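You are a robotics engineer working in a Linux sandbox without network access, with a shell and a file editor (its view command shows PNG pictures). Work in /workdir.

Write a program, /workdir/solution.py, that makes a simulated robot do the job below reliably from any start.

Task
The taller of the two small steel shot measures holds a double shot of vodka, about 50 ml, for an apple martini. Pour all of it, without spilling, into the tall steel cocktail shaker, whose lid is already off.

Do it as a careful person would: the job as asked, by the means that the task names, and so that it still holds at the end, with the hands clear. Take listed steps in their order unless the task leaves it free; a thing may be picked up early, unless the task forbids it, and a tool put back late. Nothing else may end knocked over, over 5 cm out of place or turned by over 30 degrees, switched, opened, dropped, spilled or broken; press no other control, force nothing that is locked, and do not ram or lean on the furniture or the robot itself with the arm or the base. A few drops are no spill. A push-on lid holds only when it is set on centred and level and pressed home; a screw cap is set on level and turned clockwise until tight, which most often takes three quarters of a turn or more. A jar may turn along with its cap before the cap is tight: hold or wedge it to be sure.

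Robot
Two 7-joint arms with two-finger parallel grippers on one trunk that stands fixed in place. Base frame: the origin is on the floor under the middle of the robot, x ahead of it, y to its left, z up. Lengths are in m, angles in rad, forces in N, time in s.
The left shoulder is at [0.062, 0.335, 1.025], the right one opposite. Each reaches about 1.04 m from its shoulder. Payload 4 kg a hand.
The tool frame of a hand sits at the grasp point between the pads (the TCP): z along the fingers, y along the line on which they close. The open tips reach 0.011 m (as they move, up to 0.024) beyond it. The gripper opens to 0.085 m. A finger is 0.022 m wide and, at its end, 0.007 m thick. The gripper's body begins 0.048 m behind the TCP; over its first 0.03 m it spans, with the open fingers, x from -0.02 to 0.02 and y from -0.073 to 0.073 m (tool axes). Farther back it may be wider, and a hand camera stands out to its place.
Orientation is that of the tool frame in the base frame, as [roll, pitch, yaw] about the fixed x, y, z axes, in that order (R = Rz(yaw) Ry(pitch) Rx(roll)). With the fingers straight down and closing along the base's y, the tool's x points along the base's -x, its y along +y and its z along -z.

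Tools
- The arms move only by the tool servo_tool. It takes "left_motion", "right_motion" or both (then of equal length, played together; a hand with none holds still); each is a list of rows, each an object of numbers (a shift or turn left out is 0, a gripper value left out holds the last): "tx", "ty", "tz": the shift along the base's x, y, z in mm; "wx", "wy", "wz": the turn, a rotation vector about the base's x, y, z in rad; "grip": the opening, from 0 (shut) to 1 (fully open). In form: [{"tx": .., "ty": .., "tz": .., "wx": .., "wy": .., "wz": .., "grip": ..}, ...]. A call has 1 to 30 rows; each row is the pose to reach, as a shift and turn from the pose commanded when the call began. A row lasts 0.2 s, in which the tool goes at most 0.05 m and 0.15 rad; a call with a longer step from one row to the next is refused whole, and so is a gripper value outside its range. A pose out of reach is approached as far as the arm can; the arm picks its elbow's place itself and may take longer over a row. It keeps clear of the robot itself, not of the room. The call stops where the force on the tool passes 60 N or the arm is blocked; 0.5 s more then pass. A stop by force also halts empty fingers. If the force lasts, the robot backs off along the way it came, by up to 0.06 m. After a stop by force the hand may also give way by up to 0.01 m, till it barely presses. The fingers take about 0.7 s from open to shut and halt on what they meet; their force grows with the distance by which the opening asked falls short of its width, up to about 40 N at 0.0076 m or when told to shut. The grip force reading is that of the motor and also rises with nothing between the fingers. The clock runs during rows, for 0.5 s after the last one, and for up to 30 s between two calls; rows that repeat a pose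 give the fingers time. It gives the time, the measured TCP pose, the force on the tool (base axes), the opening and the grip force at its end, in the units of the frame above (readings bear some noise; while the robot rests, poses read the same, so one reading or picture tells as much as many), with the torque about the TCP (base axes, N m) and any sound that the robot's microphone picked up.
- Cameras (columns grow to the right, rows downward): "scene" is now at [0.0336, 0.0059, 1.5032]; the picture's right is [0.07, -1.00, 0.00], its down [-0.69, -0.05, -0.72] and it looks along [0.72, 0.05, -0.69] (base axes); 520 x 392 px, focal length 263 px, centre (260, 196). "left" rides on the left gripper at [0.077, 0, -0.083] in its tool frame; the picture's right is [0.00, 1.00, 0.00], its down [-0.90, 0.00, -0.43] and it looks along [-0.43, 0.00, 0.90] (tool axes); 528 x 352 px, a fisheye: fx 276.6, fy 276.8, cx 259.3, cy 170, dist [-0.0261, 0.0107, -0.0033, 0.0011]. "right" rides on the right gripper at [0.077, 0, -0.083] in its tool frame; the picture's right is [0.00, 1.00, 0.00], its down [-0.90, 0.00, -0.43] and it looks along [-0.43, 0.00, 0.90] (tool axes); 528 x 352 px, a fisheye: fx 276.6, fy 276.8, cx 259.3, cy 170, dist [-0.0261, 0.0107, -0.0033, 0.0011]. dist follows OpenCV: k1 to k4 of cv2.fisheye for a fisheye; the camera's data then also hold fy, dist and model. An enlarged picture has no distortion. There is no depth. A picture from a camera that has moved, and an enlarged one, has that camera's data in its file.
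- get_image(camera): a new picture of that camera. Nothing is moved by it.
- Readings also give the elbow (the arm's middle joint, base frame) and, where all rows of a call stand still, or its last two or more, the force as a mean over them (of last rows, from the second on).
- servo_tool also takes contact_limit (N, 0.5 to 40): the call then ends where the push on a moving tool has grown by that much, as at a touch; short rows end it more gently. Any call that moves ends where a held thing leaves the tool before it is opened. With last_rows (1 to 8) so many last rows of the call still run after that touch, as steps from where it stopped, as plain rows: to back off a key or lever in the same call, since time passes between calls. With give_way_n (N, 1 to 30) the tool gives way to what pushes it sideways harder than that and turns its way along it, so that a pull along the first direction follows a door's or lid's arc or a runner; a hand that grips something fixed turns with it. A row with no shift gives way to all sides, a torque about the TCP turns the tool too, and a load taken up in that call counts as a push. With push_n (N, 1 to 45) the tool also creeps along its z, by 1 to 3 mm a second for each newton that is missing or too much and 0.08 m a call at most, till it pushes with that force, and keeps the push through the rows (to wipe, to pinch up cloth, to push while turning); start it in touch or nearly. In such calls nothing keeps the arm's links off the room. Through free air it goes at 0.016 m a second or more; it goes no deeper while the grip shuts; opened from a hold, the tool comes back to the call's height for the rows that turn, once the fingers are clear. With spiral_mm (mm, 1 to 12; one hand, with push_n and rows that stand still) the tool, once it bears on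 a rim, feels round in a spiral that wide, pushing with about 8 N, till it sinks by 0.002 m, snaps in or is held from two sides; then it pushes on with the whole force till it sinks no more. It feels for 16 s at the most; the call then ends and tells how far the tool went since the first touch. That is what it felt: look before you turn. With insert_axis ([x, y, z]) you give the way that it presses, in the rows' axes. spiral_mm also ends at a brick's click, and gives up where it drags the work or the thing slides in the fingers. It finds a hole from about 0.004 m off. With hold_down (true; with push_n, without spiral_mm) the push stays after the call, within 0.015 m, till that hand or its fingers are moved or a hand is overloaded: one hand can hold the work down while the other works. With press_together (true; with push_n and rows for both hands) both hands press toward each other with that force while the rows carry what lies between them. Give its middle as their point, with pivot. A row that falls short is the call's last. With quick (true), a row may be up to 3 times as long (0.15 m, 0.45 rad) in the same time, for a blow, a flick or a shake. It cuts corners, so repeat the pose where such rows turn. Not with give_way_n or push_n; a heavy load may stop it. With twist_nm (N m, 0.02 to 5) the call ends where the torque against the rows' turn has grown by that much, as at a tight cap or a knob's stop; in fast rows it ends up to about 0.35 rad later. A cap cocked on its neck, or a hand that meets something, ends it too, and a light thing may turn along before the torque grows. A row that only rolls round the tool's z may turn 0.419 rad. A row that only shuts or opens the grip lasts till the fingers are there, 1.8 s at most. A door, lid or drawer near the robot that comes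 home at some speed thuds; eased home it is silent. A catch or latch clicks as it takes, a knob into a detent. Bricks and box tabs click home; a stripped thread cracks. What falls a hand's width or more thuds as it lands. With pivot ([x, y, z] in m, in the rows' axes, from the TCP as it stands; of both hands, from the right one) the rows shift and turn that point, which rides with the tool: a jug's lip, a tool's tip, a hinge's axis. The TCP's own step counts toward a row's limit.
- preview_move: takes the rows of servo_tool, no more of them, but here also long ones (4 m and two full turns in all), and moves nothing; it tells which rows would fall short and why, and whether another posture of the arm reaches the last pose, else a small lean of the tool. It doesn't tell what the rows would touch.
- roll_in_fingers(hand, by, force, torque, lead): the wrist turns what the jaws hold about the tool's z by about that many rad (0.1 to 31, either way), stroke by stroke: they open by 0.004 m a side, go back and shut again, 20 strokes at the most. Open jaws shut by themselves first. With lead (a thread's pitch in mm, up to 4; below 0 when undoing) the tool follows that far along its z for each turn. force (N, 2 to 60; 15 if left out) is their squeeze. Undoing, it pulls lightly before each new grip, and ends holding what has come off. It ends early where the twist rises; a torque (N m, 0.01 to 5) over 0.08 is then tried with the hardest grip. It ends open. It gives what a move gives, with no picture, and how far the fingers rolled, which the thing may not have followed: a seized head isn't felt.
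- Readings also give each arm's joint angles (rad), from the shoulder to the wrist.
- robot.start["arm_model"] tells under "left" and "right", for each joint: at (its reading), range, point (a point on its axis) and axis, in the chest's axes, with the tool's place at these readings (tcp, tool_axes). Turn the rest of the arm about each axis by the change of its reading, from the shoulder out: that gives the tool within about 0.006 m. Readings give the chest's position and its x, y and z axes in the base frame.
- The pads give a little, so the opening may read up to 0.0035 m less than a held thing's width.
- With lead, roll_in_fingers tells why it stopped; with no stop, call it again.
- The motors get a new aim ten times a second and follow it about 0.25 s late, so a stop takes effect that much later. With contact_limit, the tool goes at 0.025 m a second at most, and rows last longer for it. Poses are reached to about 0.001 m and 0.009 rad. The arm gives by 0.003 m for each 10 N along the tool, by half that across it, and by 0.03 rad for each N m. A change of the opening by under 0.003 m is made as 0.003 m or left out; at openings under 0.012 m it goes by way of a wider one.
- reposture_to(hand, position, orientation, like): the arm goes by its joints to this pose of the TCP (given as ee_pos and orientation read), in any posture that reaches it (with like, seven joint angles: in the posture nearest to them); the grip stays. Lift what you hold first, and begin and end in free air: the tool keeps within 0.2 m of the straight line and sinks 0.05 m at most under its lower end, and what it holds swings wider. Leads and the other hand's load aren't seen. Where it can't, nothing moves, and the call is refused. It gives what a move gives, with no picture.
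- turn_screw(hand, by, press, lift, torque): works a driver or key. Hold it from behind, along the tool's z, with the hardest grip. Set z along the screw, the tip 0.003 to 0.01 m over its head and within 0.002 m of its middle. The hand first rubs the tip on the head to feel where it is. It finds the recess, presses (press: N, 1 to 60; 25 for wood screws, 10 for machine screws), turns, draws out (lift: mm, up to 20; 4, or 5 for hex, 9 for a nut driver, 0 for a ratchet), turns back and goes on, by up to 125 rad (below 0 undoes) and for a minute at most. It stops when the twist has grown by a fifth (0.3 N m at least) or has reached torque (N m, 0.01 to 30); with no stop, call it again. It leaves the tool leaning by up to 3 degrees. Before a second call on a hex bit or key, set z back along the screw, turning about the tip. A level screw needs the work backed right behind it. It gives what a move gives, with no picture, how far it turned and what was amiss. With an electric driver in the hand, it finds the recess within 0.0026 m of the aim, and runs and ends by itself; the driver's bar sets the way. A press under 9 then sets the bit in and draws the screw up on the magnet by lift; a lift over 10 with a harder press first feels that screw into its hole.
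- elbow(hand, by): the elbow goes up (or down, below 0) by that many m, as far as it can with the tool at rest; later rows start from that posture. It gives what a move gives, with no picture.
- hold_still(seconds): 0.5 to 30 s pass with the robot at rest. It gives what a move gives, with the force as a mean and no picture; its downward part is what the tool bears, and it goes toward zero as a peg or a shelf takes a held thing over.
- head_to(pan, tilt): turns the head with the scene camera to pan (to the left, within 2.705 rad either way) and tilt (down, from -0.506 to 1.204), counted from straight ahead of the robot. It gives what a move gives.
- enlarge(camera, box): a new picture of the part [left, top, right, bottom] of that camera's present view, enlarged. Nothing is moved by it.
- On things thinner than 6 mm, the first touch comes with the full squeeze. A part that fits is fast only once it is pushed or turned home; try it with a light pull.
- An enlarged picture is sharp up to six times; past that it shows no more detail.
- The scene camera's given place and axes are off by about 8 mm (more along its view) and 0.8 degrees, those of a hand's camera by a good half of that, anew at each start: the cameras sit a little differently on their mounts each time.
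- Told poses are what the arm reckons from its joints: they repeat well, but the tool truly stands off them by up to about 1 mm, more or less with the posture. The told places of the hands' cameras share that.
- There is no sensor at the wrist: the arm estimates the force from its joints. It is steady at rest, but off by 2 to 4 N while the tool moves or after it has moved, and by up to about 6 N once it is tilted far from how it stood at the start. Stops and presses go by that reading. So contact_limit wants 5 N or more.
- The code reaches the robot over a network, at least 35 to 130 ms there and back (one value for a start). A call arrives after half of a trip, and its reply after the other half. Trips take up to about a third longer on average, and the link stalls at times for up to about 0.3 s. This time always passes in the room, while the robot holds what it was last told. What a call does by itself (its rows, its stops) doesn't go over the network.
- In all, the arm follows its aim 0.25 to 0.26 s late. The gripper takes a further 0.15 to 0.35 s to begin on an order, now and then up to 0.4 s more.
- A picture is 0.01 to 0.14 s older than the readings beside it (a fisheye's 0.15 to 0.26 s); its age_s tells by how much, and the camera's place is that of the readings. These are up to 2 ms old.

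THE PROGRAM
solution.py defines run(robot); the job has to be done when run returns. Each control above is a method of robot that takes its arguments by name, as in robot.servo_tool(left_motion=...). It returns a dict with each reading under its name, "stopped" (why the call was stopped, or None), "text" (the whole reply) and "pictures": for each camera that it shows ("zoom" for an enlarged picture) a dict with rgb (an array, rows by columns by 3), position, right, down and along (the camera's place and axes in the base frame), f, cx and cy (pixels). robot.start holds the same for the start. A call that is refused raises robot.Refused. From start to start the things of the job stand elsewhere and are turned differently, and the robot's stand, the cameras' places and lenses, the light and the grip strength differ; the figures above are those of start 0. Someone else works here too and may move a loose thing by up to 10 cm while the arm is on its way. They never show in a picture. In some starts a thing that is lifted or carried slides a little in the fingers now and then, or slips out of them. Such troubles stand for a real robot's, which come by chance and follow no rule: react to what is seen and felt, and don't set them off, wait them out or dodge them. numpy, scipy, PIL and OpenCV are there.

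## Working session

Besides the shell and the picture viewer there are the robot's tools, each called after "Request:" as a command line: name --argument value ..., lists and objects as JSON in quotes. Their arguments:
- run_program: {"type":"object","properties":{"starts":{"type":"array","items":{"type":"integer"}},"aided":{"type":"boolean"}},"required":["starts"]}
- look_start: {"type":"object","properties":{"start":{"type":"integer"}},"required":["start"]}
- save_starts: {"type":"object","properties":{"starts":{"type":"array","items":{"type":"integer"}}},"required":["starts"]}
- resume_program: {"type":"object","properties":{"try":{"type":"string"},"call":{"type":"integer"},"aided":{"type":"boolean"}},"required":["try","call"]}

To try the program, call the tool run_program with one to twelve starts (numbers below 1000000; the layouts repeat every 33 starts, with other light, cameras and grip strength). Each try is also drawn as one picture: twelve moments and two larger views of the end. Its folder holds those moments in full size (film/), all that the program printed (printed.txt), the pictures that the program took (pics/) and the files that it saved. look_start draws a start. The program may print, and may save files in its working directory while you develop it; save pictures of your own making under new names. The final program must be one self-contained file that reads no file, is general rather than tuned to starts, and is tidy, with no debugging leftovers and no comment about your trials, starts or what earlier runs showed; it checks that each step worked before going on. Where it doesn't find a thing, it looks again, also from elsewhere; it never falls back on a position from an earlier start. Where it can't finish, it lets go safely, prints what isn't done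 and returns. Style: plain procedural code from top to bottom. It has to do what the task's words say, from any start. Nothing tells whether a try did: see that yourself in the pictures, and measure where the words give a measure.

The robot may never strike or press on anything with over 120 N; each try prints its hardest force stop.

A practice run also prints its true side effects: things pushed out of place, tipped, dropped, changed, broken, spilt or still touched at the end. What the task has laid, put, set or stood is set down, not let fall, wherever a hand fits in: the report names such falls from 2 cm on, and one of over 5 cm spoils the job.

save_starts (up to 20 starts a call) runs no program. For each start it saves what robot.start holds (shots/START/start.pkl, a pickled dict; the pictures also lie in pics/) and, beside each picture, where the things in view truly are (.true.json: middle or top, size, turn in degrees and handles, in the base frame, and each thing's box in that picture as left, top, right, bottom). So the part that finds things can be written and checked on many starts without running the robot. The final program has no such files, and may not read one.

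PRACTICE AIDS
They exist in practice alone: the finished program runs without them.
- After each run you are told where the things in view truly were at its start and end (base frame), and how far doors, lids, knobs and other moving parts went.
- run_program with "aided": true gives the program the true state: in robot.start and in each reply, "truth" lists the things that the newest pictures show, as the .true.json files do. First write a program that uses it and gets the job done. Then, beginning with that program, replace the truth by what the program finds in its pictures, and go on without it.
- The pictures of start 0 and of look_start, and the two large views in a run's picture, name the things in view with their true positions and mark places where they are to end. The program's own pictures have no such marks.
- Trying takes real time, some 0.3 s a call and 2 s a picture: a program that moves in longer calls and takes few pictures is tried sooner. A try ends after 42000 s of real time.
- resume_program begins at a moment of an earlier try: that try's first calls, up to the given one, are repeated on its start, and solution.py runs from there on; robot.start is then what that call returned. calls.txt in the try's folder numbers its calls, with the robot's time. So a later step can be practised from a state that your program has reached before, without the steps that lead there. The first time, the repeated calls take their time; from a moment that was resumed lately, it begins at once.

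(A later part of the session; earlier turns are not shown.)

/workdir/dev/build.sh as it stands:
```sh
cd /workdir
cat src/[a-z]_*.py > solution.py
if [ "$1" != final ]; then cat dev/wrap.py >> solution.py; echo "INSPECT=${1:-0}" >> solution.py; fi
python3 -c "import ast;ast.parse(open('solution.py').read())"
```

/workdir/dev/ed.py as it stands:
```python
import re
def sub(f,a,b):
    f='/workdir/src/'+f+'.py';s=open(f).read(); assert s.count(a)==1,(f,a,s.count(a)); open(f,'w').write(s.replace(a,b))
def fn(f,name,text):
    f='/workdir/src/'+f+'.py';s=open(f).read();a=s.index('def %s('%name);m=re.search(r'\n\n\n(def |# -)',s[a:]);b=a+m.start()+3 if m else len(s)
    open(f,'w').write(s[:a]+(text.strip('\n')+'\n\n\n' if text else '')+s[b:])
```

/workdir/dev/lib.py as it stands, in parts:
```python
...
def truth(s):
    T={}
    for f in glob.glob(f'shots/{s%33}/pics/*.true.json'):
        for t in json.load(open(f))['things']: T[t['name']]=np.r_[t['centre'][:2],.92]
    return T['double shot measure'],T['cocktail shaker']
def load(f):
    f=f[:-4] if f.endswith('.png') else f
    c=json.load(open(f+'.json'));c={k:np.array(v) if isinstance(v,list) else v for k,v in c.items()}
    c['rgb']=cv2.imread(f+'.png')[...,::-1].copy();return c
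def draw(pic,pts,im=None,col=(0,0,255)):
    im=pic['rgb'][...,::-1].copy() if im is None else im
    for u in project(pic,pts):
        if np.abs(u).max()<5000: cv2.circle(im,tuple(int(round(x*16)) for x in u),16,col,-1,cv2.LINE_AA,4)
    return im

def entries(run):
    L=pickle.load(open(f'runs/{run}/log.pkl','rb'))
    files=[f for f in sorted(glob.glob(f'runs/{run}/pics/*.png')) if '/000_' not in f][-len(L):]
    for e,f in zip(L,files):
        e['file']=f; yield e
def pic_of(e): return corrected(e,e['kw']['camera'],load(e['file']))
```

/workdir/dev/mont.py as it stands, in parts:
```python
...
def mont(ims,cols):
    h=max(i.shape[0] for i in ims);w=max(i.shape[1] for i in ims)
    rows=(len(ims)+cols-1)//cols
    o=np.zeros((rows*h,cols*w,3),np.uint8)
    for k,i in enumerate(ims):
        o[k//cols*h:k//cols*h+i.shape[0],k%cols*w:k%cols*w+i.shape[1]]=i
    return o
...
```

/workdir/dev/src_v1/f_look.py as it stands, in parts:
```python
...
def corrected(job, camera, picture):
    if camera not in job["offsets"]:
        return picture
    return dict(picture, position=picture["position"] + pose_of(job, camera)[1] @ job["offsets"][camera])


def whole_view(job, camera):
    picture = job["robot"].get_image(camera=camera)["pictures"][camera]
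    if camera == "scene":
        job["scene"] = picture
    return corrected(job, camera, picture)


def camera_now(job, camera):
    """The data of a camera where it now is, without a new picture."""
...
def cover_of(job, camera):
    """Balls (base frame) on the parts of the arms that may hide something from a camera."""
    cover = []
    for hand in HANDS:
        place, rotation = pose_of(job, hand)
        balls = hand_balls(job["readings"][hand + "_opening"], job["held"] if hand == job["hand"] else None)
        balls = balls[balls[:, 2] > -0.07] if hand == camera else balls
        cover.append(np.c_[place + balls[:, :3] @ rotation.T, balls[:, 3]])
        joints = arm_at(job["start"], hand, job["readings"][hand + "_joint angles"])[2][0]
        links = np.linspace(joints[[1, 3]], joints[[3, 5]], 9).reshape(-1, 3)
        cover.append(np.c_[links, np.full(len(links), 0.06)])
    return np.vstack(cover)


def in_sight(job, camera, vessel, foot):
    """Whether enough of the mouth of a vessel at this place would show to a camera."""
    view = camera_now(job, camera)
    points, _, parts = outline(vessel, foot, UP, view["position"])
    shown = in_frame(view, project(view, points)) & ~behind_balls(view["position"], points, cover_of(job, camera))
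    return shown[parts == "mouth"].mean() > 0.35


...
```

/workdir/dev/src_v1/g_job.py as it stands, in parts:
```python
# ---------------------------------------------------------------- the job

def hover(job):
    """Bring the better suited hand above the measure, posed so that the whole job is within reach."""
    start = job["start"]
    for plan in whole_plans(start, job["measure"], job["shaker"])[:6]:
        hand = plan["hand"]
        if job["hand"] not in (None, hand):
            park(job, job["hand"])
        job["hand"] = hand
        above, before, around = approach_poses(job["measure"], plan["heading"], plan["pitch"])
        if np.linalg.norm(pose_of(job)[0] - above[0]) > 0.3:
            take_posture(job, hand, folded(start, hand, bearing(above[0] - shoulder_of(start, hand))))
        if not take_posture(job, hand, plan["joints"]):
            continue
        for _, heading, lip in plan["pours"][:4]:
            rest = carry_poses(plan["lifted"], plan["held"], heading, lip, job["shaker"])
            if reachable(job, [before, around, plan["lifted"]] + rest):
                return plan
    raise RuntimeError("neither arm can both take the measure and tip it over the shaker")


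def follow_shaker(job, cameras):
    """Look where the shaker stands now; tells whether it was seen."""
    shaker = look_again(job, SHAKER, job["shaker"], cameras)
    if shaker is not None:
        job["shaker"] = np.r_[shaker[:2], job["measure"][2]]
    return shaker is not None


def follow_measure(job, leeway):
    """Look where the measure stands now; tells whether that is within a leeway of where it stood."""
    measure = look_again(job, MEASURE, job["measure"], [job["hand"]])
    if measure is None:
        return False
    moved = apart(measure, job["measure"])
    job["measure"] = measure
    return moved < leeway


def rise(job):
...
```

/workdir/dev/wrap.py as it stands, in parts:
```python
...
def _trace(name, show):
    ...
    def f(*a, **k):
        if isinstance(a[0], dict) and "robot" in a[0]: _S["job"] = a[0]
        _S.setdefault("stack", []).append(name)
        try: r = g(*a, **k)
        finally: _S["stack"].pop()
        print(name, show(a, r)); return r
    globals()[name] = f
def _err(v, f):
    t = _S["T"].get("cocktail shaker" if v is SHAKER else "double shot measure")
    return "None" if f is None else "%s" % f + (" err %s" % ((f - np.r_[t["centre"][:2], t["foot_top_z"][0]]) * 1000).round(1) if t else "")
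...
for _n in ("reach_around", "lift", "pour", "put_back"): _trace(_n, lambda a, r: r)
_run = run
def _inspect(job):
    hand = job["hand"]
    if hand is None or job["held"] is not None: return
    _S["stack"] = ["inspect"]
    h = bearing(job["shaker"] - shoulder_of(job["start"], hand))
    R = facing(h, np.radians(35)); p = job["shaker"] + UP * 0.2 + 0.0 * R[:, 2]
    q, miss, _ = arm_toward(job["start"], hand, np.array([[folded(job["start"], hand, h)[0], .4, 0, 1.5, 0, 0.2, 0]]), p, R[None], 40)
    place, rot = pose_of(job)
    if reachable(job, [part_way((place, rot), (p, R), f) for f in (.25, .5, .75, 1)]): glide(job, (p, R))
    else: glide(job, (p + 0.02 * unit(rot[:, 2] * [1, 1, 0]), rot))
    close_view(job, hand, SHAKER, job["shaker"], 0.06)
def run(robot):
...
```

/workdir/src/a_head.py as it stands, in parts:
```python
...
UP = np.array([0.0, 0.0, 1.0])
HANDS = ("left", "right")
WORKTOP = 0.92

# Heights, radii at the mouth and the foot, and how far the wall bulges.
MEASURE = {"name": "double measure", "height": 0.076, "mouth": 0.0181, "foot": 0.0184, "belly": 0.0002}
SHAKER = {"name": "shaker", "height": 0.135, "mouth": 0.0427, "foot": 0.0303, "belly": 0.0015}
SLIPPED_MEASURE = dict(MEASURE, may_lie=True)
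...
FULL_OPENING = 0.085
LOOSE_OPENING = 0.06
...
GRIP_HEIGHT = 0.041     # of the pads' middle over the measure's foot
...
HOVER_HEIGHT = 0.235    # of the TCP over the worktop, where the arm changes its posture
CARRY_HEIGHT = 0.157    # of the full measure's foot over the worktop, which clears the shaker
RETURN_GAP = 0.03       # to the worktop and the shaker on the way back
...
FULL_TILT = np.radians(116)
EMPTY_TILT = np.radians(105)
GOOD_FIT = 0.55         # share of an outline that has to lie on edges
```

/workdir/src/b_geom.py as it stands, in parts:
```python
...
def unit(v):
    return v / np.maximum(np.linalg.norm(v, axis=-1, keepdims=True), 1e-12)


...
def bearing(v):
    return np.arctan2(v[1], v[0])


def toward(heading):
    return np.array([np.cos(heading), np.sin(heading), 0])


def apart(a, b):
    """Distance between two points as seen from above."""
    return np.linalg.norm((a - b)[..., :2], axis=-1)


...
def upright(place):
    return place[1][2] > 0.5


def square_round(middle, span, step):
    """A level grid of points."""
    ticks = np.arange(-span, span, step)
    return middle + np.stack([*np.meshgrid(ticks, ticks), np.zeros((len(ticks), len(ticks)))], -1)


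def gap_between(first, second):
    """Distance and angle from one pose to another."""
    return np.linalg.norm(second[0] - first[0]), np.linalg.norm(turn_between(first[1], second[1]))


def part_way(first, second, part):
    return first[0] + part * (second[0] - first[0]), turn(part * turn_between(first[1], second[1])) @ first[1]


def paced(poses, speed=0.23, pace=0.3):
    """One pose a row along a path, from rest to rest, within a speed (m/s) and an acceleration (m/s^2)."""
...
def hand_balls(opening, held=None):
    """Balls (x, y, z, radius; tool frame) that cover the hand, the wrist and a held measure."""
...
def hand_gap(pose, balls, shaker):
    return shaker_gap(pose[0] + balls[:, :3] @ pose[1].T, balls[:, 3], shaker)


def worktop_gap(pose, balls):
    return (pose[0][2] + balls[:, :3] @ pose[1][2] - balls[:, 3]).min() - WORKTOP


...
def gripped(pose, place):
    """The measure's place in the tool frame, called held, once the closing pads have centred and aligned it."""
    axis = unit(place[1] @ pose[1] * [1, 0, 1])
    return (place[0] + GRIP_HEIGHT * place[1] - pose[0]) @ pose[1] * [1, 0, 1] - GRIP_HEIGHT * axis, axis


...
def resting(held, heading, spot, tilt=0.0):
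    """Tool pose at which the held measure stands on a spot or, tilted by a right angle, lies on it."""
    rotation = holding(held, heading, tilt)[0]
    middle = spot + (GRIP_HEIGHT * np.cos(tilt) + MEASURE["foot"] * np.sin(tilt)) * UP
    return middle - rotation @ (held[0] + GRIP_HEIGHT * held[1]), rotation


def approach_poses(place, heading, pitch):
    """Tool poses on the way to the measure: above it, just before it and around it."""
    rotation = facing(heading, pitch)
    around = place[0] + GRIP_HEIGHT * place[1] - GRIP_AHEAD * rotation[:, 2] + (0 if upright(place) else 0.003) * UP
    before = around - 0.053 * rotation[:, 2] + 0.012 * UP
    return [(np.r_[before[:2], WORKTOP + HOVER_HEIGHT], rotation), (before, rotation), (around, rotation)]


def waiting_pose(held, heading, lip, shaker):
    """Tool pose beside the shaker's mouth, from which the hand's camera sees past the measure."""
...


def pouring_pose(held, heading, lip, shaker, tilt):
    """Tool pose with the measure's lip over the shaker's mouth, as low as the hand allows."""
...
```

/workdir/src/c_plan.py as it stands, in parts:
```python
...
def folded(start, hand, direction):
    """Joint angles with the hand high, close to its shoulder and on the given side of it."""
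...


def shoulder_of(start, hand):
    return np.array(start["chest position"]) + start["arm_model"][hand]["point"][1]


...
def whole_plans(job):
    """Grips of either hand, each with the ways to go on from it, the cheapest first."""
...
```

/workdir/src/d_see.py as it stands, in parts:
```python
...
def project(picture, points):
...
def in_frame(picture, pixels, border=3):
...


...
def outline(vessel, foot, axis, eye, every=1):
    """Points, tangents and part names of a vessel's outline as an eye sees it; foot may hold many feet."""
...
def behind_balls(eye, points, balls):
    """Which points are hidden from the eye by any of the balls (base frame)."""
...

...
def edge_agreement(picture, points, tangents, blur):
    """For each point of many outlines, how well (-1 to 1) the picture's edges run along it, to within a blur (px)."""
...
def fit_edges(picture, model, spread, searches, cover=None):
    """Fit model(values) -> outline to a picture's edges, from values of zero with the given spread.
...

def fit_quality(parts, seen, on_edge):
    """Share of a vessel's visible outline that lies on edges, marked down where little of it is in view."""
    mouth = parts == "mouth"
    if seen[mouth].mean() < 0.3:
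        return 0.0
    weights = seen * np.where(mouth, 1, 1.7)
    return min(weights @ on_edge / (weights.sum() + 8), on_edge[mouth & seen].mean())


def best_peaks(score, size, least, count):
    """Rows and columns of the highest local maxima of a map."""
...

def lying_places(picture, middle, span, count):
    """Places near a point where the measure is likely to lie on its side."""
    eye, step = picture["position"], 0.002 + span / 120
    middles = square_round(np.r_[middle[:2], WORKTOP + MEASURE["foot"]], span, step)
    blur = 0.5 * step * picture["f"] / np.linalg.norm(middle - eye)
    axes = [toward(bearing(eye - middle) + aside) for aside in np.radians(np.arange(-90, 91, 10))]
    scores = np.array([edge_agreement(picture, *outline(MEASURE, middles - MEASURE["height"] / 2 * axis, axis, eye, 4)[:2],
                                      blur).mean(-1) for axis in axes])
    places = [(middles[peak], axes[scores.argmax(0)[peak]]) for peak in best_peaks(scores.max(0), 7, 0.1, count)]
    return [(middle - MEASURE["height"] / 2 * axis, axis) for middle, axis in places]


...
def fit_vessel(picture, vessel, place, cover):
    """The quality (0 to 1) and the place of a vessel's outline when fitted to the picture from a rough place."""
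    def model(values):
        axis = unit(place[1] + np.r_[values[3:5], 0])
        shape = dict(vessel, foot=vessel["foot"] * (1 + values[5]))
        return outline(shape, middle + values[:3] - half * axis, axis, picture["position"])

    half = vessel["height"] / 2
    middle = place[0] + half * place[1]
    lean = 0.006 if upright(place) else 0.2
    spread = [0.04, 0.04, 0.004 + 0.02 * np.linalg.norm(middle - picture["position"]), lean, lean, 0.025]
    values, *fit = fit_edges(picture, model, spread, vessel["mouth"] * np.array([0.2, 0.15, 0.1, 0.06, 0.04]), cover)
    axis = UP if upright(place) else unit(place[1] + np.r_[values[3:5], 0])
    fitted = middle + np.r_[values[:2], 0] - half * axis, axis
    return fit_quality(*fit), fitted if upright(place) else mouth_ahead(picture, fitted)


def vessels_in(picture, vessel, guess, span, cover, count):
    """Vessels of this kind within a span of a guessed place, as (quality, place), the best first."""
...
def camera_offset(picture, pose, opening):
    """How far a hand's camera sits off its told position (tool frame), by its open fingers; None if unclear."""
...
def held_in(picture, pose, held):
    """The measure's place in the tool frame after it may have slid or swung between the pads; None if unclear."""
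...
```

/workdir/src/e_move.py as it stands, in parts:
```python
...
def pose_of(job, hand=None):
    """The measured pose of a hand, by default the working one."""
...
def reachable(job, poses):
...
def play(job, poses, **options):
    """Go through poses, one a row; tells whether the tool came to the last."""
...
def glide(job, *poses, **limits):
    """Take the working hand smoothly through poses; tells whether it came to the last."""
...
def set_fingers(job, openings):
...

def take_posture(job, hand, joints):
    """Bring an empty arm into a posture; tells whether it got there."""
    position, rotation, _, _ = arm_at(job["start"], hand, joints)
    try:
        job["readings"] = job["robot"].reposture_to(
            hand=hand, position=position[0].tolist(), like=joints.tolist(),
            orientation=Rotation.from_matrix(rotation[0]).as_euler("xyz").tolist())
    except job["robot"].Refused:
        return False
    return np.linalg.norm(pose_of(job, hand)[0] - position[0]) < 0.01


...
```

```bash
cd /workdir; cat > /tmp/e.py <<'E'
exec(open('/workdir/dev/ed.py').read())
s=open('src/f_look.py').read()
s=s[:s.index('def in_sight(')].replace('place, rotation = pose_of(job, hand)','position, rotation = pose_of(job, hand)').replace('np.c_[place + balls','np.c_[position + balls')+'''def in_sight(job, camera, vessel, place):
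    """Whether enough of the mouth of a vessel at this place would show to a camera."""
    view = camera_now(job, camera)
    points, _, parts = outline(vessel, *place, view["position"])
    shown = in_frame(view, project(view, points)) & ~behind_balls(view["position"], points, cover_of(job, camera))
    return shown[parts == "mouth"].mean() > 0.35


def close_view(job, camera, vessel, place, margin):
    """An enlarged picture of a vessel's place and a margin round it."""
    view = camera_now(job, camera)
    size = np.array(view["rgb"].shape[1::-1])
    pixels = np.clip(project(view, outline(vessel, *place, view["position"])[0]), 0, size)
    half = np.ptp(pixels, axis=0).max() / 2 + margin * view["f"] / np.linalg.norm(place[0] - view["position"])
    half = np.clip(half, 33, size[1] / 2)
    middle = np.clip((pixels.min(0) + pixels.max(0)) / 2, half, size - half)
    box = np.r_[middle - half, middle + half].round().astype(int).tolist()
    return corrected(job, camera, job["robot"].enlarge(camera=camera, box=box)["pictures"]["zoom"])


def seen_at(job, camera, vessel, place, margin):
    """The vessel's place if a close look shows it within a margin of this one, else None."""
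    picture = close_view(job, camera, vessel, place, margin)
    quality, best = vessels_in(picture, vessel, place, margin, cover_of(job, camera), 4)[0]
    return best if quality >= GOOD_FIT else None


def seen_near(job, camera, vessel, guess, span):
    """The vessel's place if it shows within a span of a guess and a close look bears that out, else None."""
    for quality, place in vessels_in(whole_view(job, camera), vessel, guess, span, cover_of(job, camera), 20)[:3]:
        place = seen_at(job, camera, vessel, place, 0.02) if quality > 0.42 else None
        if place is not None:
            return place
    return None


def turn_head(job, pan):
    if np.abs(np.subtract(job["readings"]["head pan, tilt"], [pan, HEAD_TILT])).max() > 0.02:
        job["readings"] = job["robot"].head_to(pan=float(pan), tilt=HEAD_TILT)


def search(job, vessel):
    """Look for a vessel all over the worktop: with the head, turning it, then with the hands' cameras."""
    first = job["start"]["head pan, tilt"][0]
    for pan in first + np.array([0, -0.55, 0.55, -1.1, 1.1]):
        turn_head(job, pan)
        place = seen_near(job, "scene", vessel, (0.7 * toward(pan) + WORKTOP * UP, UP), 0.55)
        if place is not None:
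            return place
    for hand in HANDS:
        for direction in first + np.array([0, -0.6, 0.6]):
            if take_posture(job, hand, folded(job["start"], hand, direction) - [0, 0, 0, 0, 0, 0.8, 0]):
                ahead = pose_of(job, hand)[0] + 0.1 * toward(direction)
                place = seen_near(job, hand, vessel, (np.r_[ahead[:2], WORKTOP], UP), 0.45)
                if place is not None:
                    break
        park(job, hand)
        if place is not None:
            return place
    raise RuntimeError(f"the {vessel['name']} is nowhere to be seen")


def look_again(job, vessel, place, cameras):
    """Where a vessel now is that was last seen at a place; None if none of the cameras shows it."""
    for camera in cameras:
        if camera == "scene" and abs(bearing(place[0]) - job["readings"]["head pan, tilt"][0]) > 0.45:
            turn_head(job, bearing(place[0]))
            whole_view(job, camera)
        found = seen_at(job, camera, vessel, place, 0.035) if in_sight(job, camera, vessel, place) else None
        found = found or seen_near(job, camera, vessel, place, 0.3 if vessel.get("may_lie") else 0.16)
        if found:
            return found
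    return None


def calibrate(job):
    """Learn where the working hand's camera really sits, if that is still unknown."""
    hand = job["hand"]
    if hand not in job["offsets"]:
        offset = camera_offset(whole_view(job, hand), pose_of(job), job["readings"][hand + "_opening"])
        if offset is not None:
            job["offsets"][hand] = offset


def carried_place(job):
    """The held measure's place in the base frame."""
    position, rotation = pose_of(job)
    return position + rotation @ job["held"][0], rotation @ job["held"][1]


def seen_in_hand(job):
    """How far the gripped part of the measure shows off where it is thought to be, and its axis (tool frame)."""
    foot, axis = job["held"]
    picture = close_view(job, job["hand"], MEASURE, carried_place(job), 0.02)
    new_foot, new_axis = held_in(picture, pose_of(job), job["held"]) or job["held"]
    return new_foot - foot + GRIP_HEIGHT * (new_axis - axis), new_axis


def feels_measure(job):
    return abs(job["readings"][job["hand"] + "_opening"] - 2 * MEASURE["foot"]) < 0.0045


def still_held(job):
    """Feel whether the measure is in the fingers; note how it now lies there, or else where it left them."""
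    if job["held"] is None:
        return False
    if not feels_measure(job):
        print("The measure slipped out of the fingers.")
        job["measure"], job["held"] = (np.r_[pose_of(job)[0][:2], WORKTOP], UP), None
        return False
    (foot, axis), (shift, new_axis) = job["held"], seen_in_hand(job)
    if np.linalg.norm(new_axis - axis) > 0.025:
        job["held"] = foot + shift - GRIP_HEIGHT * (new_axis - axis), new_axis
    elif np.linalg.norm(shift) > 0.002:
        job["held"] = foot + shift, axis
    return True


'''
open('src/f_look.py','w').write(s)
sub('a_head','GOOD_FIT = ','HEAD_TILT = 0.65\nGOOD_FIT = ')
open('src/g_job.py','w').write('''# ---------------------------------------------------------------- the job

def follow_shaker(job, cameras):
    """Look where the shaker stands now; tells whether it was seen."""
    place = look_again(job, SHAKER, (job["shaker"], UP), cameras)
    if place is not None:
        job["shaker"] = place[0]
    return place is not None


def follow_measure(job, leeway):
    """Look where the measure is now; tells whether that is within a leeway of where it was."""
    foot, axis = job["measure"]
    place = look_again(job, MEASURE if upright(job["measure"]) else SLIPPED_MEASURE, job["measure"], [job["hand"]])
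    if place is None:
        return False
    job["measure"] = place
    return apart(place[0], foot) < leeway and place[1] @ axis > 0.98


def find_measure(job):
    """Look for the measure after the hand has left it, from near by or else with the arm out of the way."""
    place = look_again(job, SLIPPED_MEASURE, job["measure"], [job["hand"], "scene"])
    if place is None:
        park(job, job["hand"])
        place = search(job, SLIPPED_MEASURE)
    job["measure"] = place
    if not upright(place) and job["vodka"] == "in the measure":
        job["vodka"] = "spilt"


def hover(job):
    """Bring the better suited hand above the measure, posed so that what follows is within reach."""
    start = job["start"]
    for plan in whole_plans(job)[:8]:
        hand = plan["hand"]
        if job["hand"] not in (None, hand):
            park(job, job["hand"])
        job["hand"] = hand
        if np.abs(plan["joints"] - job["readings"][hand + "_joint angles"]).max() > 0.8:
            fold(job, hand, bearing(plan["path"][0][0] - shoulder_of(start, hand)))
        if take_posture(job, hand, plan["joints"]):
            if any(reachable(job, plan["path"] + way["path"]) for way in plan["onward"][:4]):
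                return plan
    raise RuntimeError("neither arm can take the measure in a way that serves")


def clear_hand(job):
    """Take the empty hand straight up, over the top of the shaker, and open it."""
    position, rotation = pose_of(job)
    glide(job, (np.r_[position[:2], max(position[2], WORKTOP + HOVER_HEIGHT)], rotation))
    set_fingers(job, [FULL_OPENING])


def reach_around(job, plan):
    """Bring the open fingers round the measure, looking at every stage; False if things have moved."""
    balls = hand_balls(FULL_OPENING)
    calibrate(job)
    if not follow_measure(job, 0.05):
        return False
    for stage, part in ((0, 0.45), (0, 1), (1, 1)):
        if apart(job["shaker"], pose_of(job)[0]) < 0.35:
            follow_shaker(job, [job["hand"], "scene"])
        poses = approach_poses(job["measure"], plan["heading"], plan["pitch"])
        target = part_way(poses[stage], poses[stage + 1], part)
        way = [part_way(pose_of(job), target, share) for share in (0.25, 0.5, 0.75, 1)]
        if min(hand_gap(pose, balls, job["shaker"]) for pose in way) < 0.004 or not glide(job, target):
            return False
        calibrate(job)
        if not follow_measure(job, 0.02):
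            return False
    for _ in range(2):
        target = approach_poses(job["measure"], plan["heading"], plan["pitch"])[2]
        if np.all(np.abs((target[0] - pose_of(job)[0]) @ target[1]) < [0.003, 0.0008, 0.003]):
            break
        if not (glide(job, target) and follow_measure(job, 0.005)):
            return False
    return True


def take_measure(job):
    """Close the fingers on the measure, in small steps so as not to jolt it; tells whether they hold it."""
    if not reach_around(job, hover(job)):
        return False
    width = 2 * MEASURE["foot"]
    set_fingers(job, width + np.array([0.035, 0.022, 0.0099]))
    for step in (0.0066, 0.0033, 0.0, -0.0033, -0.0066, -0.0099):
        set_fingers(job, [width + step])
    if not feels_measure(job):
        set_fingers(job, [FULL_OPENING])
        return False
    job["held"] = gripped(pose_of(job), job["measure"])
    job.setdefault("home", np.r_[job["measure"][0][:2], WORKTOP])
    # The measure still rests on the worktop, so a small apparent shift is the camera's own.
    shift = seen_in_hand(job)[0]
    if np.linalg.norm(shift) < 0.006:
        job["offsets"][job["hand"]] = job["offsets"].get(job["hand"], 0) - shift
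    return True


def lift(job, height):
    """Raise the measure straight up; tells whether it is still held."""
    position, rotation = pose_of(job)
    arrived = glide(job, (position + height * UP, rotation), pace=0.4)
    if still_held(job) and not arrived:
        raise RuntimeError("the measure could not be lifted")
    return job["held"] is not None


def choose(job, planner):
    """The best of a planner's ways that the arm can reach from where it is, or None."""
    joints = np.array(job["readings"][job["hand"] + "_joint angles"])
    for way in planner(job, job["hand"], joints, pose_of(job), job["held"])[:16]:
        if reachable(job, way["path"]):
            return way
    return None


def carry_to_shaker(job):
    """Bring the measure beside the shaker's mouth and see that from close by; gives the way to pour, or None."""
    hand = job["hand"]
    follow_shaker(job, [camera for camera in (hand, "scene") if in_sight(job, camera, SHAKER, (job["shaker"], UP))])
    for _ in range(5):
        way = choose(job, pour_plans)
        if way is None:
            return None
        glide(job, waiting_pose(job["held"], way["heading"], way["lip"], job["shaker"]))
        if not still_held(job):
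            return None
        if follow_shaker(job, [hand]):
            if gap_between(waiting_pose(job["held"], way["heading"], way["lip"], job["shaker"]), pose_of(job))[0] < 0.04:
                return way
        elif not follow_shaker(job, ["scene"]):
            position, rotation = pose_of(job)
            glide(job, (position - 0.1 * rotation[:, 2], rotation))
            if not (still_held(job) and follow_shaker(job, [hand, "scene"])):
                return None
    return None


def tilt_of(job):
    return np.arccos(np.clip(carried_place(job)[1][2], -1, 1))


def tilt_through(job, way, first, last):
    """Bring the measure over the shaker and take it from one tilt to another."""
    tilts = np.linspace(first, last, int(abs(last - first) / 0.07) + 2)
    poses = [pouring_pose(job["held"], way["heading"], way["lip"], job["shaker"], tilt) for tilt in tilts]
    return play(job, paced([pose_of(job), poses[0]]) + paced(poses))


def pour(job, way):
    """Tip the measure out, let it drain, see that it hangs mouth down over the shaker, and right it."""
    tilt = 0
    for _ in range(3):
        tilt_through(job, way, tilt, FULL_TILT)
        wait(job, 2.5)
        if not still_held(job):
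            job["vodka"] = "spilt"
            return
        tilt = tilt_of(job)
        if tilt > EMPTY_TILT:
            job["vodka"] = "in the shaker"
            break
    tilt_through(job, way, tilt, 0)
    still_held(job)


def put_back(job):
    """Take the held measure to where it stood, feel for the worktop and let go."""
    way = choose(job, return_plans)
    if way is None:
        raise RuntimeError("the measure's place is out of reach")
    glide(job, *way["path"][:-1], speed=0.23 if job["vodka"] == "in the measure" else 0.12)
    if not still_held(job):
        return
    glide(job, resting(job["held"], way["heading"], way["spot"] + 0.012 * UP, way["tilt"]))
    if not still_held(job):
        return
    play(job, [resting(job["held"], way["heading"], way["spot"] + height * UP, way["tilt"])
               for height in np.arange(0.009, -0.016, -0.0015)], contact_limit=6)
    set_fingers(job, [0.034, 0.038, 0.042, 0.05, LOOSE_OPENING])
    job["measure"], job["held"] = on_worktop(carried_place(job)), None


def work(job):
    """Take up the measure until it has been emptied and stands in its place."""
    for hand in HANDS:
        park(job, hand)
    job["measure"] = search(job, MEASURE)
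    job["shaker"] = search(job, SHAKER)[0]
    for _ in range(12):
        if take_measure(job):
            if job["vodka"] == "in the measure":
                way = lift(job, CARRY_HEIGHT) and carry_to_shaker(job)
                if way:
                    pour(job, way)
            else:
                lift(job, RETURN_GAP)
            if job["held"] is not None:
                put_back(job)
            wait(job, 1.0)
        clear_hand(job)
        find_measure(job)
        if job["vodka"] != "in the measure" and upright(job["measure"]) and apart(job["measure"][0], job["home"]) < 0.04:
            return
        if not follow_shaker(job, [job["hand"], "scene"]):
            park(job, job["hand"])
            job["shaker"] = search(job, SHAKER)[0]
    raise RuntimeError("the measure is not back in its place")


def run(robot):
    job = {"robot": robot, "start": robot.start, "readings": robot.start, "scene": robot.start["pictures"]["scene"],
           "offsets": {}, "hand": None, "held": None, "vodka": "in the measure"}
    try:
        work(job)
    except (RuntimeError, robot.Refused) as trouble:
        print(f"Not done: {trouble}.")
        if job["held"] is not None:
            set_down_here(job)
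    print(f"{'Poured' if job['vodka'] == 'in the shaker' else 'Not done'}: the vodka is {job['vodka']}.")
''')
sub('g_job','def work(job):','''def set_down_here(job):
    """Lower the held measure onto the worktop beside the shaker, let go and draw the hand away."""
    position, rotation = pose_of(job)
    balls, away = hand_balls(LOOSE_OPENING, job["held"]), unit(job["home"] - job["shaker"])
    drop = worktop_gap((position, rotation), balls) * UP
    while min(hand_gap((position - part * drop, rotation), balls, job["shaker"]) for part in (0.3, 0.6, 1)) < 0.01:
        position = position + 0.01 * away
    if glide(job, (position, rotation)):
        play(job, paced([pose_of(job), (position - drop - 0.025 * UP, rotation)], 0.025), contact_limit=6)
        set_fingers(job, [0.034, 0.038, 0.042, 0.05, LOOSE_OPENING])
        clear_hand(job)


def work(job):''')
sub('b_geom','def square_round(','''def on_worktop(place):
    """The nearest place in which the measure stands or lies on the worktop."""
    if upright(place):
        return np.r_[place[0][:2], WORKTOP], UP
    return np.r_[place[0][:2], WORKTOP + MEASURE["foot"]], toward(bearing(place[1]))


def square_round(''')
fn('e_move','park','''
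def fold(job, hand, direction):
    """Draw an empty hand up to its shoulder, then swing the arm to a direction."""
    out = pose_of(job, hand)[0] - shoulder_of(job["start"], hand)
    if np.linalg.norm(out[:2]) > 0.45 or out[2] < 0.2:
        take_posture(job, hand, folded(job["start"], hand, bearing(out)))
    return take_posture(job, hand, folded(job["start"], hand, direction))


def park(job, hand):
    """Fold an arm to its own side, out of the head's view and of the other arm's way."""
    return fold(job, hand, 1.5 if hand == "left" else -1.6)
''')
sub('e_move','def take_posture(','''def wait(job, seconds):
    job["readings"] = job["robot"].hold_still(seconds=seconds)


def take_posture(''')
s=open('dev/wrap.py').read()
a=s.index('def _err(');b=s.index('_run = run')
s=s[:a]+'''def _err(v, pl):
    t = _S["T"].get("cocktail shaker" if v is SHAKER else "double shot measure")
    if pl is None: return "None"
    c = pl[0] + v["height"] / 2 * pl[1]
    return "%s" % c[:2] + ("" if upright(pl) else " LYING %.0f" % np.degrees(bearing(pl[1]))) + (" err %s" % ((c[:2] - t["centre"][:2]) * 1000).round(1) if t else "")
_trace("vessels_in", lambda a, r: "#%d %s %s" % (_S["n"], a[1]["name"], [round(float(q), 2) for q, f in r[:3]]))
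_trace("seen_at", lambda a, r: "%s %s %s" % (a[1], a[2]["name"], _err(a[2], r)))
_trace("camera_offset", lambda a, r: r)
_trace("held_in", lambda a, r: "" if r else "NONE")
_trace("still_held", lambda a, r: r and "c %s tilt %.1f" % (((a[0]["held"][0] + .038 * a[0]["held"][1]) * 1000).round(1), np.degrees(tilt_of(a[0]))))
_trace("hover", lambda a, r: r and "%s cost %.2f head %.0f pitch %.0f" % (r["hand"], r["cost"], *np.degrees([r["heading"], r["pitch"]])))
_trace("choose", lambda a, r: r and "%s cost %.1f" % ({k: round(np.degrees(r[k])) for k in ("heading", "lip", "tilt") if k in r}, r["cost"]))
for _n in ("take_measure", "pour", "put_back"): _trace(_n, lambda a, r: r)
'''+s[b:]
s=s.replace('print(name, show(a, r)); return r','s = show(a, r)\n        if not isinstance(s, str) or s: print(name, s)\n        return r').replace('close_view(job, hand, SHAKER, job["shaker"], 0.06)','close_view(job, hand, SHAKER, (job["shaker"], UP), 0.06)')
open('dev/wrap.py','w').write(s)
E
python3 /tmp/e.py; bash dev/build.sh 0
cat > dev/fits.py <<'E'
exec(open('/workdir/dev/lib.py').read())
# fits.py S|M|L run:call[:x,y] ...
V={'S':SHAKER,'M':MEASURE,'L':SLIPPED_MEASURE}[sys.argv[1]]
ims=[]
st=pickle.load(open('shots/0/start.pkl','rb'))
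for a in sys.argv[2:]:
    run,n,*xy=a.split(':')
    for e in entries(run):
        if e['n']!=int(n): continue
        p=pic_of(e);cam=e['kw']['camera'];job=dict(e,start=st)
        t=e.get("shaker" if V is SHAKER else "measure")
        if xy: t=np.r_[eval(xy[0]),.92]
        if t is None: t=truth(int(run.split('start')[1]))[V is SHAKER]
        if not isinstance(t,tuple): t=(np.r_[t[:2],.92],UP)
        cov=cover_of(job,cam);t0=time.time()
        r=vessels_in(p,V,t,*((.035,cov,4) if e['name']=='enlarge' else (.3,cov,20)))
        print(a,e['file'][-14:],'%.1fs'%(time.time()-t0),[(round(float(q),2),((x[0]+x[1]*V['height']/2)[:2]*1000).round(1).tolist(),'up' if upright(x) else round(np.degrees(bearing(x[1])))) for q,x in r[:3]])
        foot,ax=r[0][1]
        v,parts,seen,on=fit_edges(p,lambda v:outline(V,foot+v,ax,p['position']),[.02,.02,.02],[V['mouth']*.15,V['mouth']*.04]*2,cov)
        pts=outline(V,foot+v,ax,p['position'])[0]
        im=draw(p,pts[on&seen],col=(0,255,0));im=draw(p,pts[~on&seen],im);im=draw(p,pts[~seen],im,(255,0,0));ims.append(im)
o=mont(ims,3);cv2.imwrite('dev/v.png',o)
E
export OMP_NUM_THREADS=1
python3 dev/fits.py M 018_start5:6 018_start5:11 011_start8:7 011_start8:12 011_start8:48 011_start2:10 011_start2:46 011_start2:55 ; python3 dev/fits.py S 018_start5:6 018_start5:11 011_start8:7 011_start8:12 011_start8:48 011_start2:10 011_start2:46 011_start2:55
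python3 - <<'E'
exec(open('/workdir/dev/lib.py').read())
print([(e['n'],e['file'][-14:],e['kw']['camera']) for e in entries('018_start4') if e['n']>45])
E
```

```text
018_start5:6 s/008_zoom.png 0.0s [(0.0, [480.2, -196.8], 'up')]
018_start5:11 s/013_zoom.png 0.0s [(0.0, [480.2, -196.8], 'up')]
011_start8:7 s/009_zoom.png 0.1s [(0.79, [870.3, 43.5], 'up'), (0.79, [869.7, 43.5], 'up'), (0.24, [897.4, 61.8], 'up')]
011_start8:12 s/014_zoom.png 0.1s [(0.79, [864.9, 39.8], 'up'), (0.25, [859.2, 42.9], 'up'), (0.21, [885.9, 55.2], 'up')]
011_start8:48 s/055_zoom.png 0.1s [(0.88, [865.6, 51.4], 'up'), (0.85, [865.6, 51.4], 'up'), (0.25, [918.5, 74.0], 'up')]
011_start2:10 s/012_zoom.png 0.1s [(0.67, [809.3, 102.7], 'up'), (0.45, [832.2, 107.6], 'up'), (0.22, [819.2, 109.4], 'up')]
011_start2:46 s/054_zoom.png 0.0s [(0.0, [819.7, 110.4], 'up')]
011_start2:55 s/064_zoom.png 0.0s [(0.0, [819.7, 110.4], 'up')]
018_start5:6 s/008_zoom.png 0.1s [(0.81, [544.4, -640.2], 'up'), (0.78, [544.2, -640.0], 'up'), (0.16, [577.0, -703.7], 'up')]
018_start5:11 s/013_zoom.png 0.1s [(0.81, [546.2, -643.5], 'up'), (0.8, [545.4, -642.7], 'up'), (0.13, [626.2, -604.3], 'up')]
011_start8:7 s/009_zoom.png 0.1s [(0.78, [957.7, -17.9], 'up'), (0.73, [956.3, -17.8], 'up'), (0.23, [955.2, 58.5], 'up')]
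011_start8:12 s/014_zoom.png 0.1s [(0.8, [950.0, -21.4], 'up'), (0.29, [943.1, -6.5], 'up'), (0.18, [977.3, -4.7], 'up')]
011_start8:48 s/055_zoom.png 0.2s [(0.69, [946.1, -9.2], 'up'), (0.67, [946.2, -8.9], 'up'), (0.3, [1036.5, -21.2], 'up')]
011_start2:10 s/012_zoom.png 0.0s [(0.0, [904.0, -113.0], 'up')]
011_start2:46 s/054_zoom.png 0.1s [(0.76, [905.1, -113.9], 'up'), (0.76, [905.2, -113.9], 'up'), (0.0, [991.0, -61.8], 'up')]
011_start2:55 s/064_zoom.png 0.2s [(0.76, [906.0, -113.0], 'up'), (0.76, [906.1, -113.0], 'up'), (0.24, [995.2, -71.0], 'up')]
[(47, 's/058_zoom.png', 'right'), (48, '/059_right.png', 'right'), (49, 's/060_zoom.png', 'scene'), (50, '/061_scene.png', 'scene'), (51, 's/062_zoom.png', 'scene'), (52, 's/063_zoom.png', 'scene'), (55, '/068_scene.png', 'scene'), (56, 's/069_zoom.png', 'scene'), (57, 's/070_zoom.png', 'scene'), (59, '/072_scene.png', 'scene'), (60, 's/073_zoom.png', 'scene'), (61, 's/074_zoom.png', 'scene'), (62, 's/075_zoom.png', 'scene'), (64, '/077_scene.png', 'scene'), (65, 's/078_zoom.png', 'scene'), (66, 's/079_zoom.png', 'scene'), (67, 's/080_zoom.png', 'scene'), (69, '/082_scene.png', 'scene'), (71, '/084_scene.png', 'scene'), (72, 's/085_zoom.png', 'scene'), (73, 's/086_zoom.png', 'scene'), (74, 's/087_zoom.png', 'scene'), (76, 's/089_left.png', 'left'), (77, 's/090_zoom.png', 'left'), (78, 's/092_zoom.png', 'left'), (79, 's/093_zoom.png', 'left'), (81, 's/095_left.png', 'left'), (82, 's/096_zoom.png', 'left'), (84, 's/099_left.png', 'left'), (85, 's/100_zoom.png', 'left'), (86, 's/101_zoom.png', 'left'), (87, 's/102_zoom.png', 'left'), (91, '/107_right.png', 'right'), (92, 's/108_zoom.png', 'right'), (93, 's/109_zoom.png', 'right'), (95, '/111_right.png', 'right'), (96, 's/113_zoom.png', 'right'), (97, 's/114_zoom.png', 'right'),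 (98, 's/115_zoom.png', 'right'), (100, '/117_right.png', 'right'), (101, 's/118_zoom.png', 'right'), (102, 's/119_zoom.png', 'right'), (103, 's/120_zoom.png', 'right')]
```

```bash
cd /workdir; export OMP_NUM_THREADS=1
python3 dev/fits.py L 018_start4:48:.66,.02 018_start4:49:.63,.0 018_start4:50:.66,.02 018_start4:55:.66,.02 018_start4:76:.66,.02 018_start4:91:.66,.02
```

```text
018_start4:48:.66,.02 /059_right.png 4.2s [(0.62, [548.9, 266.6], 97), (0.56, [554.3, 250.6], 'up'), (0.49, [482.9, 316.7], 149)]
018_start4:49:.63,.0 s/060_zoom.png 0.6s [(0.7, [638.3, 8.0], -9), (0.46, [601.7, 22.2], -92), (0.32, [606.2, 33.8], -91)]
018_start4:50:.66,.02 /061_scene.png 3.8s [(0.82, [901.8, -7.6], 93), (0.79, [633.2, 8.3], 172), (0.65, [910.1, 67.7], 92)]
018_start4:55:.66,.02 /068_scene.png 4.0s [(0.79, [633.0, 8.3], -8), (0.65, [702.8, 309.6], 'up'), (0.6, [723.4, 321.2], -129)]
018_start4:76:.66,.02 s/089_left.png 4.0s [(0.56, [501.8, -186.2], 'up'), (0.55, [952.2, -225.2], -156), (0.51, [751.6, 331.0], 'up')]
018_start4:91:.66,.02 /107_right.png 4.5s [(0.85, [770.0, -180.8], -7), (0.76, [680.0, 293.3], -50), (0.55, [616.3, 70.4], -9)]
```

View /workdir/dev/v.png

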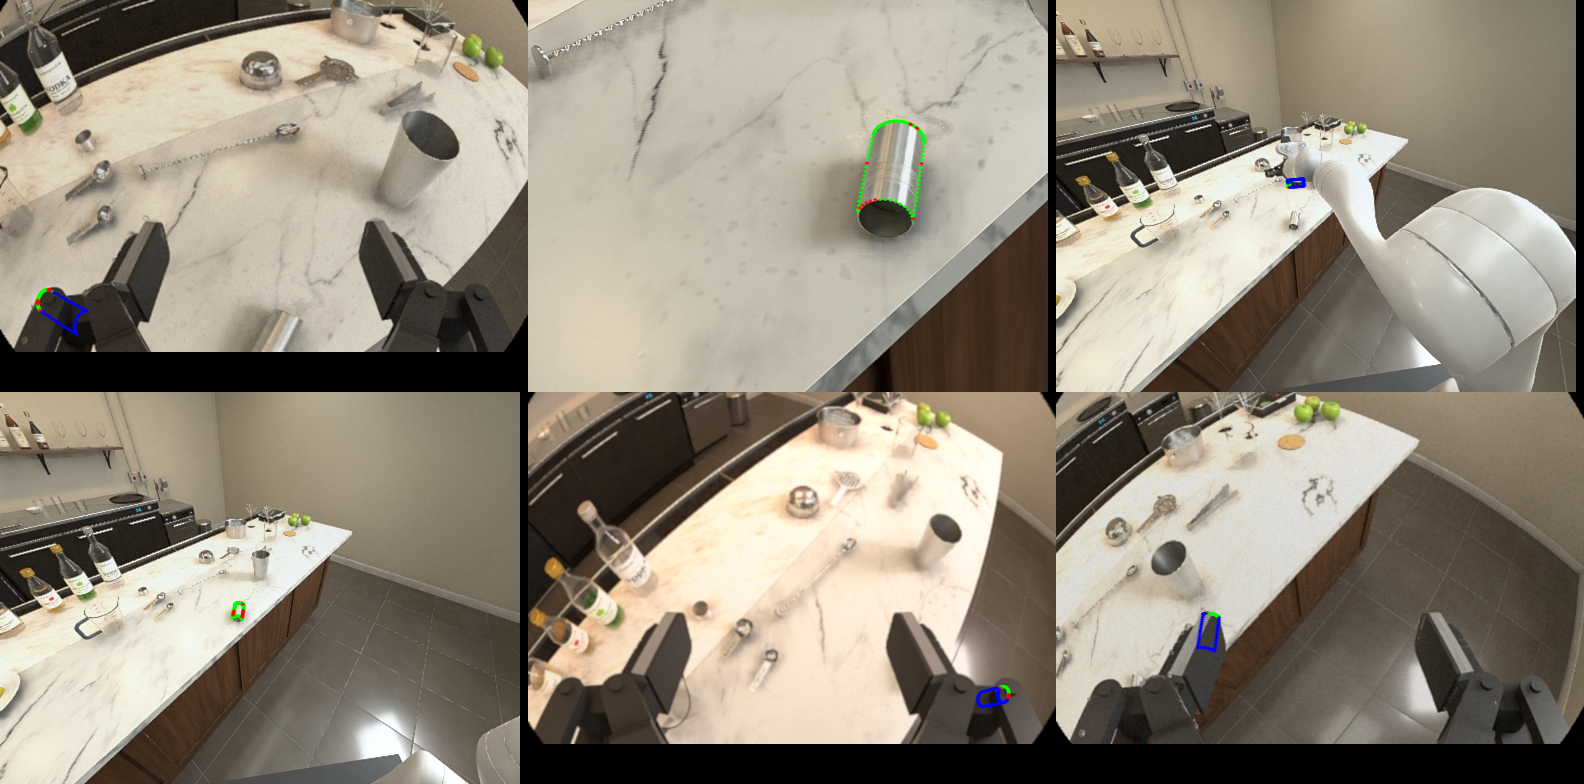

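```bash
cd /workdir; cat > /tmp/e.py <<'E'
exec(open('/workdir/dev/ed.py').read())
sub('a_head','# Heights, radii at the mouth and the foot, and how far the wall bulges.','# Height, radii at the mouth and the foot, bulge of the wall, and the share of the outline that has to show.')
sub('a_head','"belly": 0.0002}','"belly": 0.0002, "shown": 0.6}')
sub('a_head','"belly": 0.0015}','"belly": 0.0015, "shown": 0.2}')
sub('d_see','def fit_quality(parts, seen, on_edge):','def fit_quality(vessel, parts, seen, on_edge):')
sub('d_see','if seen[mouth].mean() < 0.3:','if seen[mouth].mean() < 0.3 or seen.mean() < vessel["shown"]:')
sub('d_see','fit_quality(*fit)','fit_quality(vessel, *fit)')
fn('d_see','lying_places','''
def lying_places(picture, middle, span, cover, count):
    """Places near a point where the measure is likely to lie on its side."""
    eye, step, half = picture["position"], 0.002 + span / 120, MEASURE["height"] / 2
    middles = square_round(np.r_[middle[:2], WORKTOP + MEASURE["foot"]], span, step)
    blur = 0.5 * step * picture["f"] / np.linalg.norm(middle - eye)
    axes = np.array([toward(bearing(eye - middle) + aside) for aside in np.radians(np.arange(-90, 91, 10))])
    scores = np.array([edge_agreement(picture, *outline(MEASURE, middles - half * axis, axis, eye, 4)[:2], blur).mean(-1)
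                       for axis in axes]) * ~behind_balls(eye, middles, cover)
    axes = axes[scores.argmax(0)]
    return [(middles[peak] - half * axes[peak], axes[peak]) for peak in best_peaks(scores.max(0), 7, 0.1, count)]
''')
E
python3 /tmp/e.py; bash dev/build.sh 0; export OMP_NUM_THREADS=1
python3 dev/fits.py L 018_start4:48:.66,.02 018_start4:49:.63,.0 018_start4:50:.66,.02 018_start4:55:.66,.02 018_start4:76:.66,.02 018_start4:91:.66,.02 018_start4:95:.66,.02
```

```text
Traceback (most recent call last):
  File "/workdir/dev/fits.py", line 16, in <module>
    r=vessels_in(p,V,t,*((.035,cov,4) if e['name']=='enlarge' else (.3,cov,20)))
  File "<string>", line 586, in vessels_in
TypeError: lying_places() missing 1 required positional argument: 'count'
```

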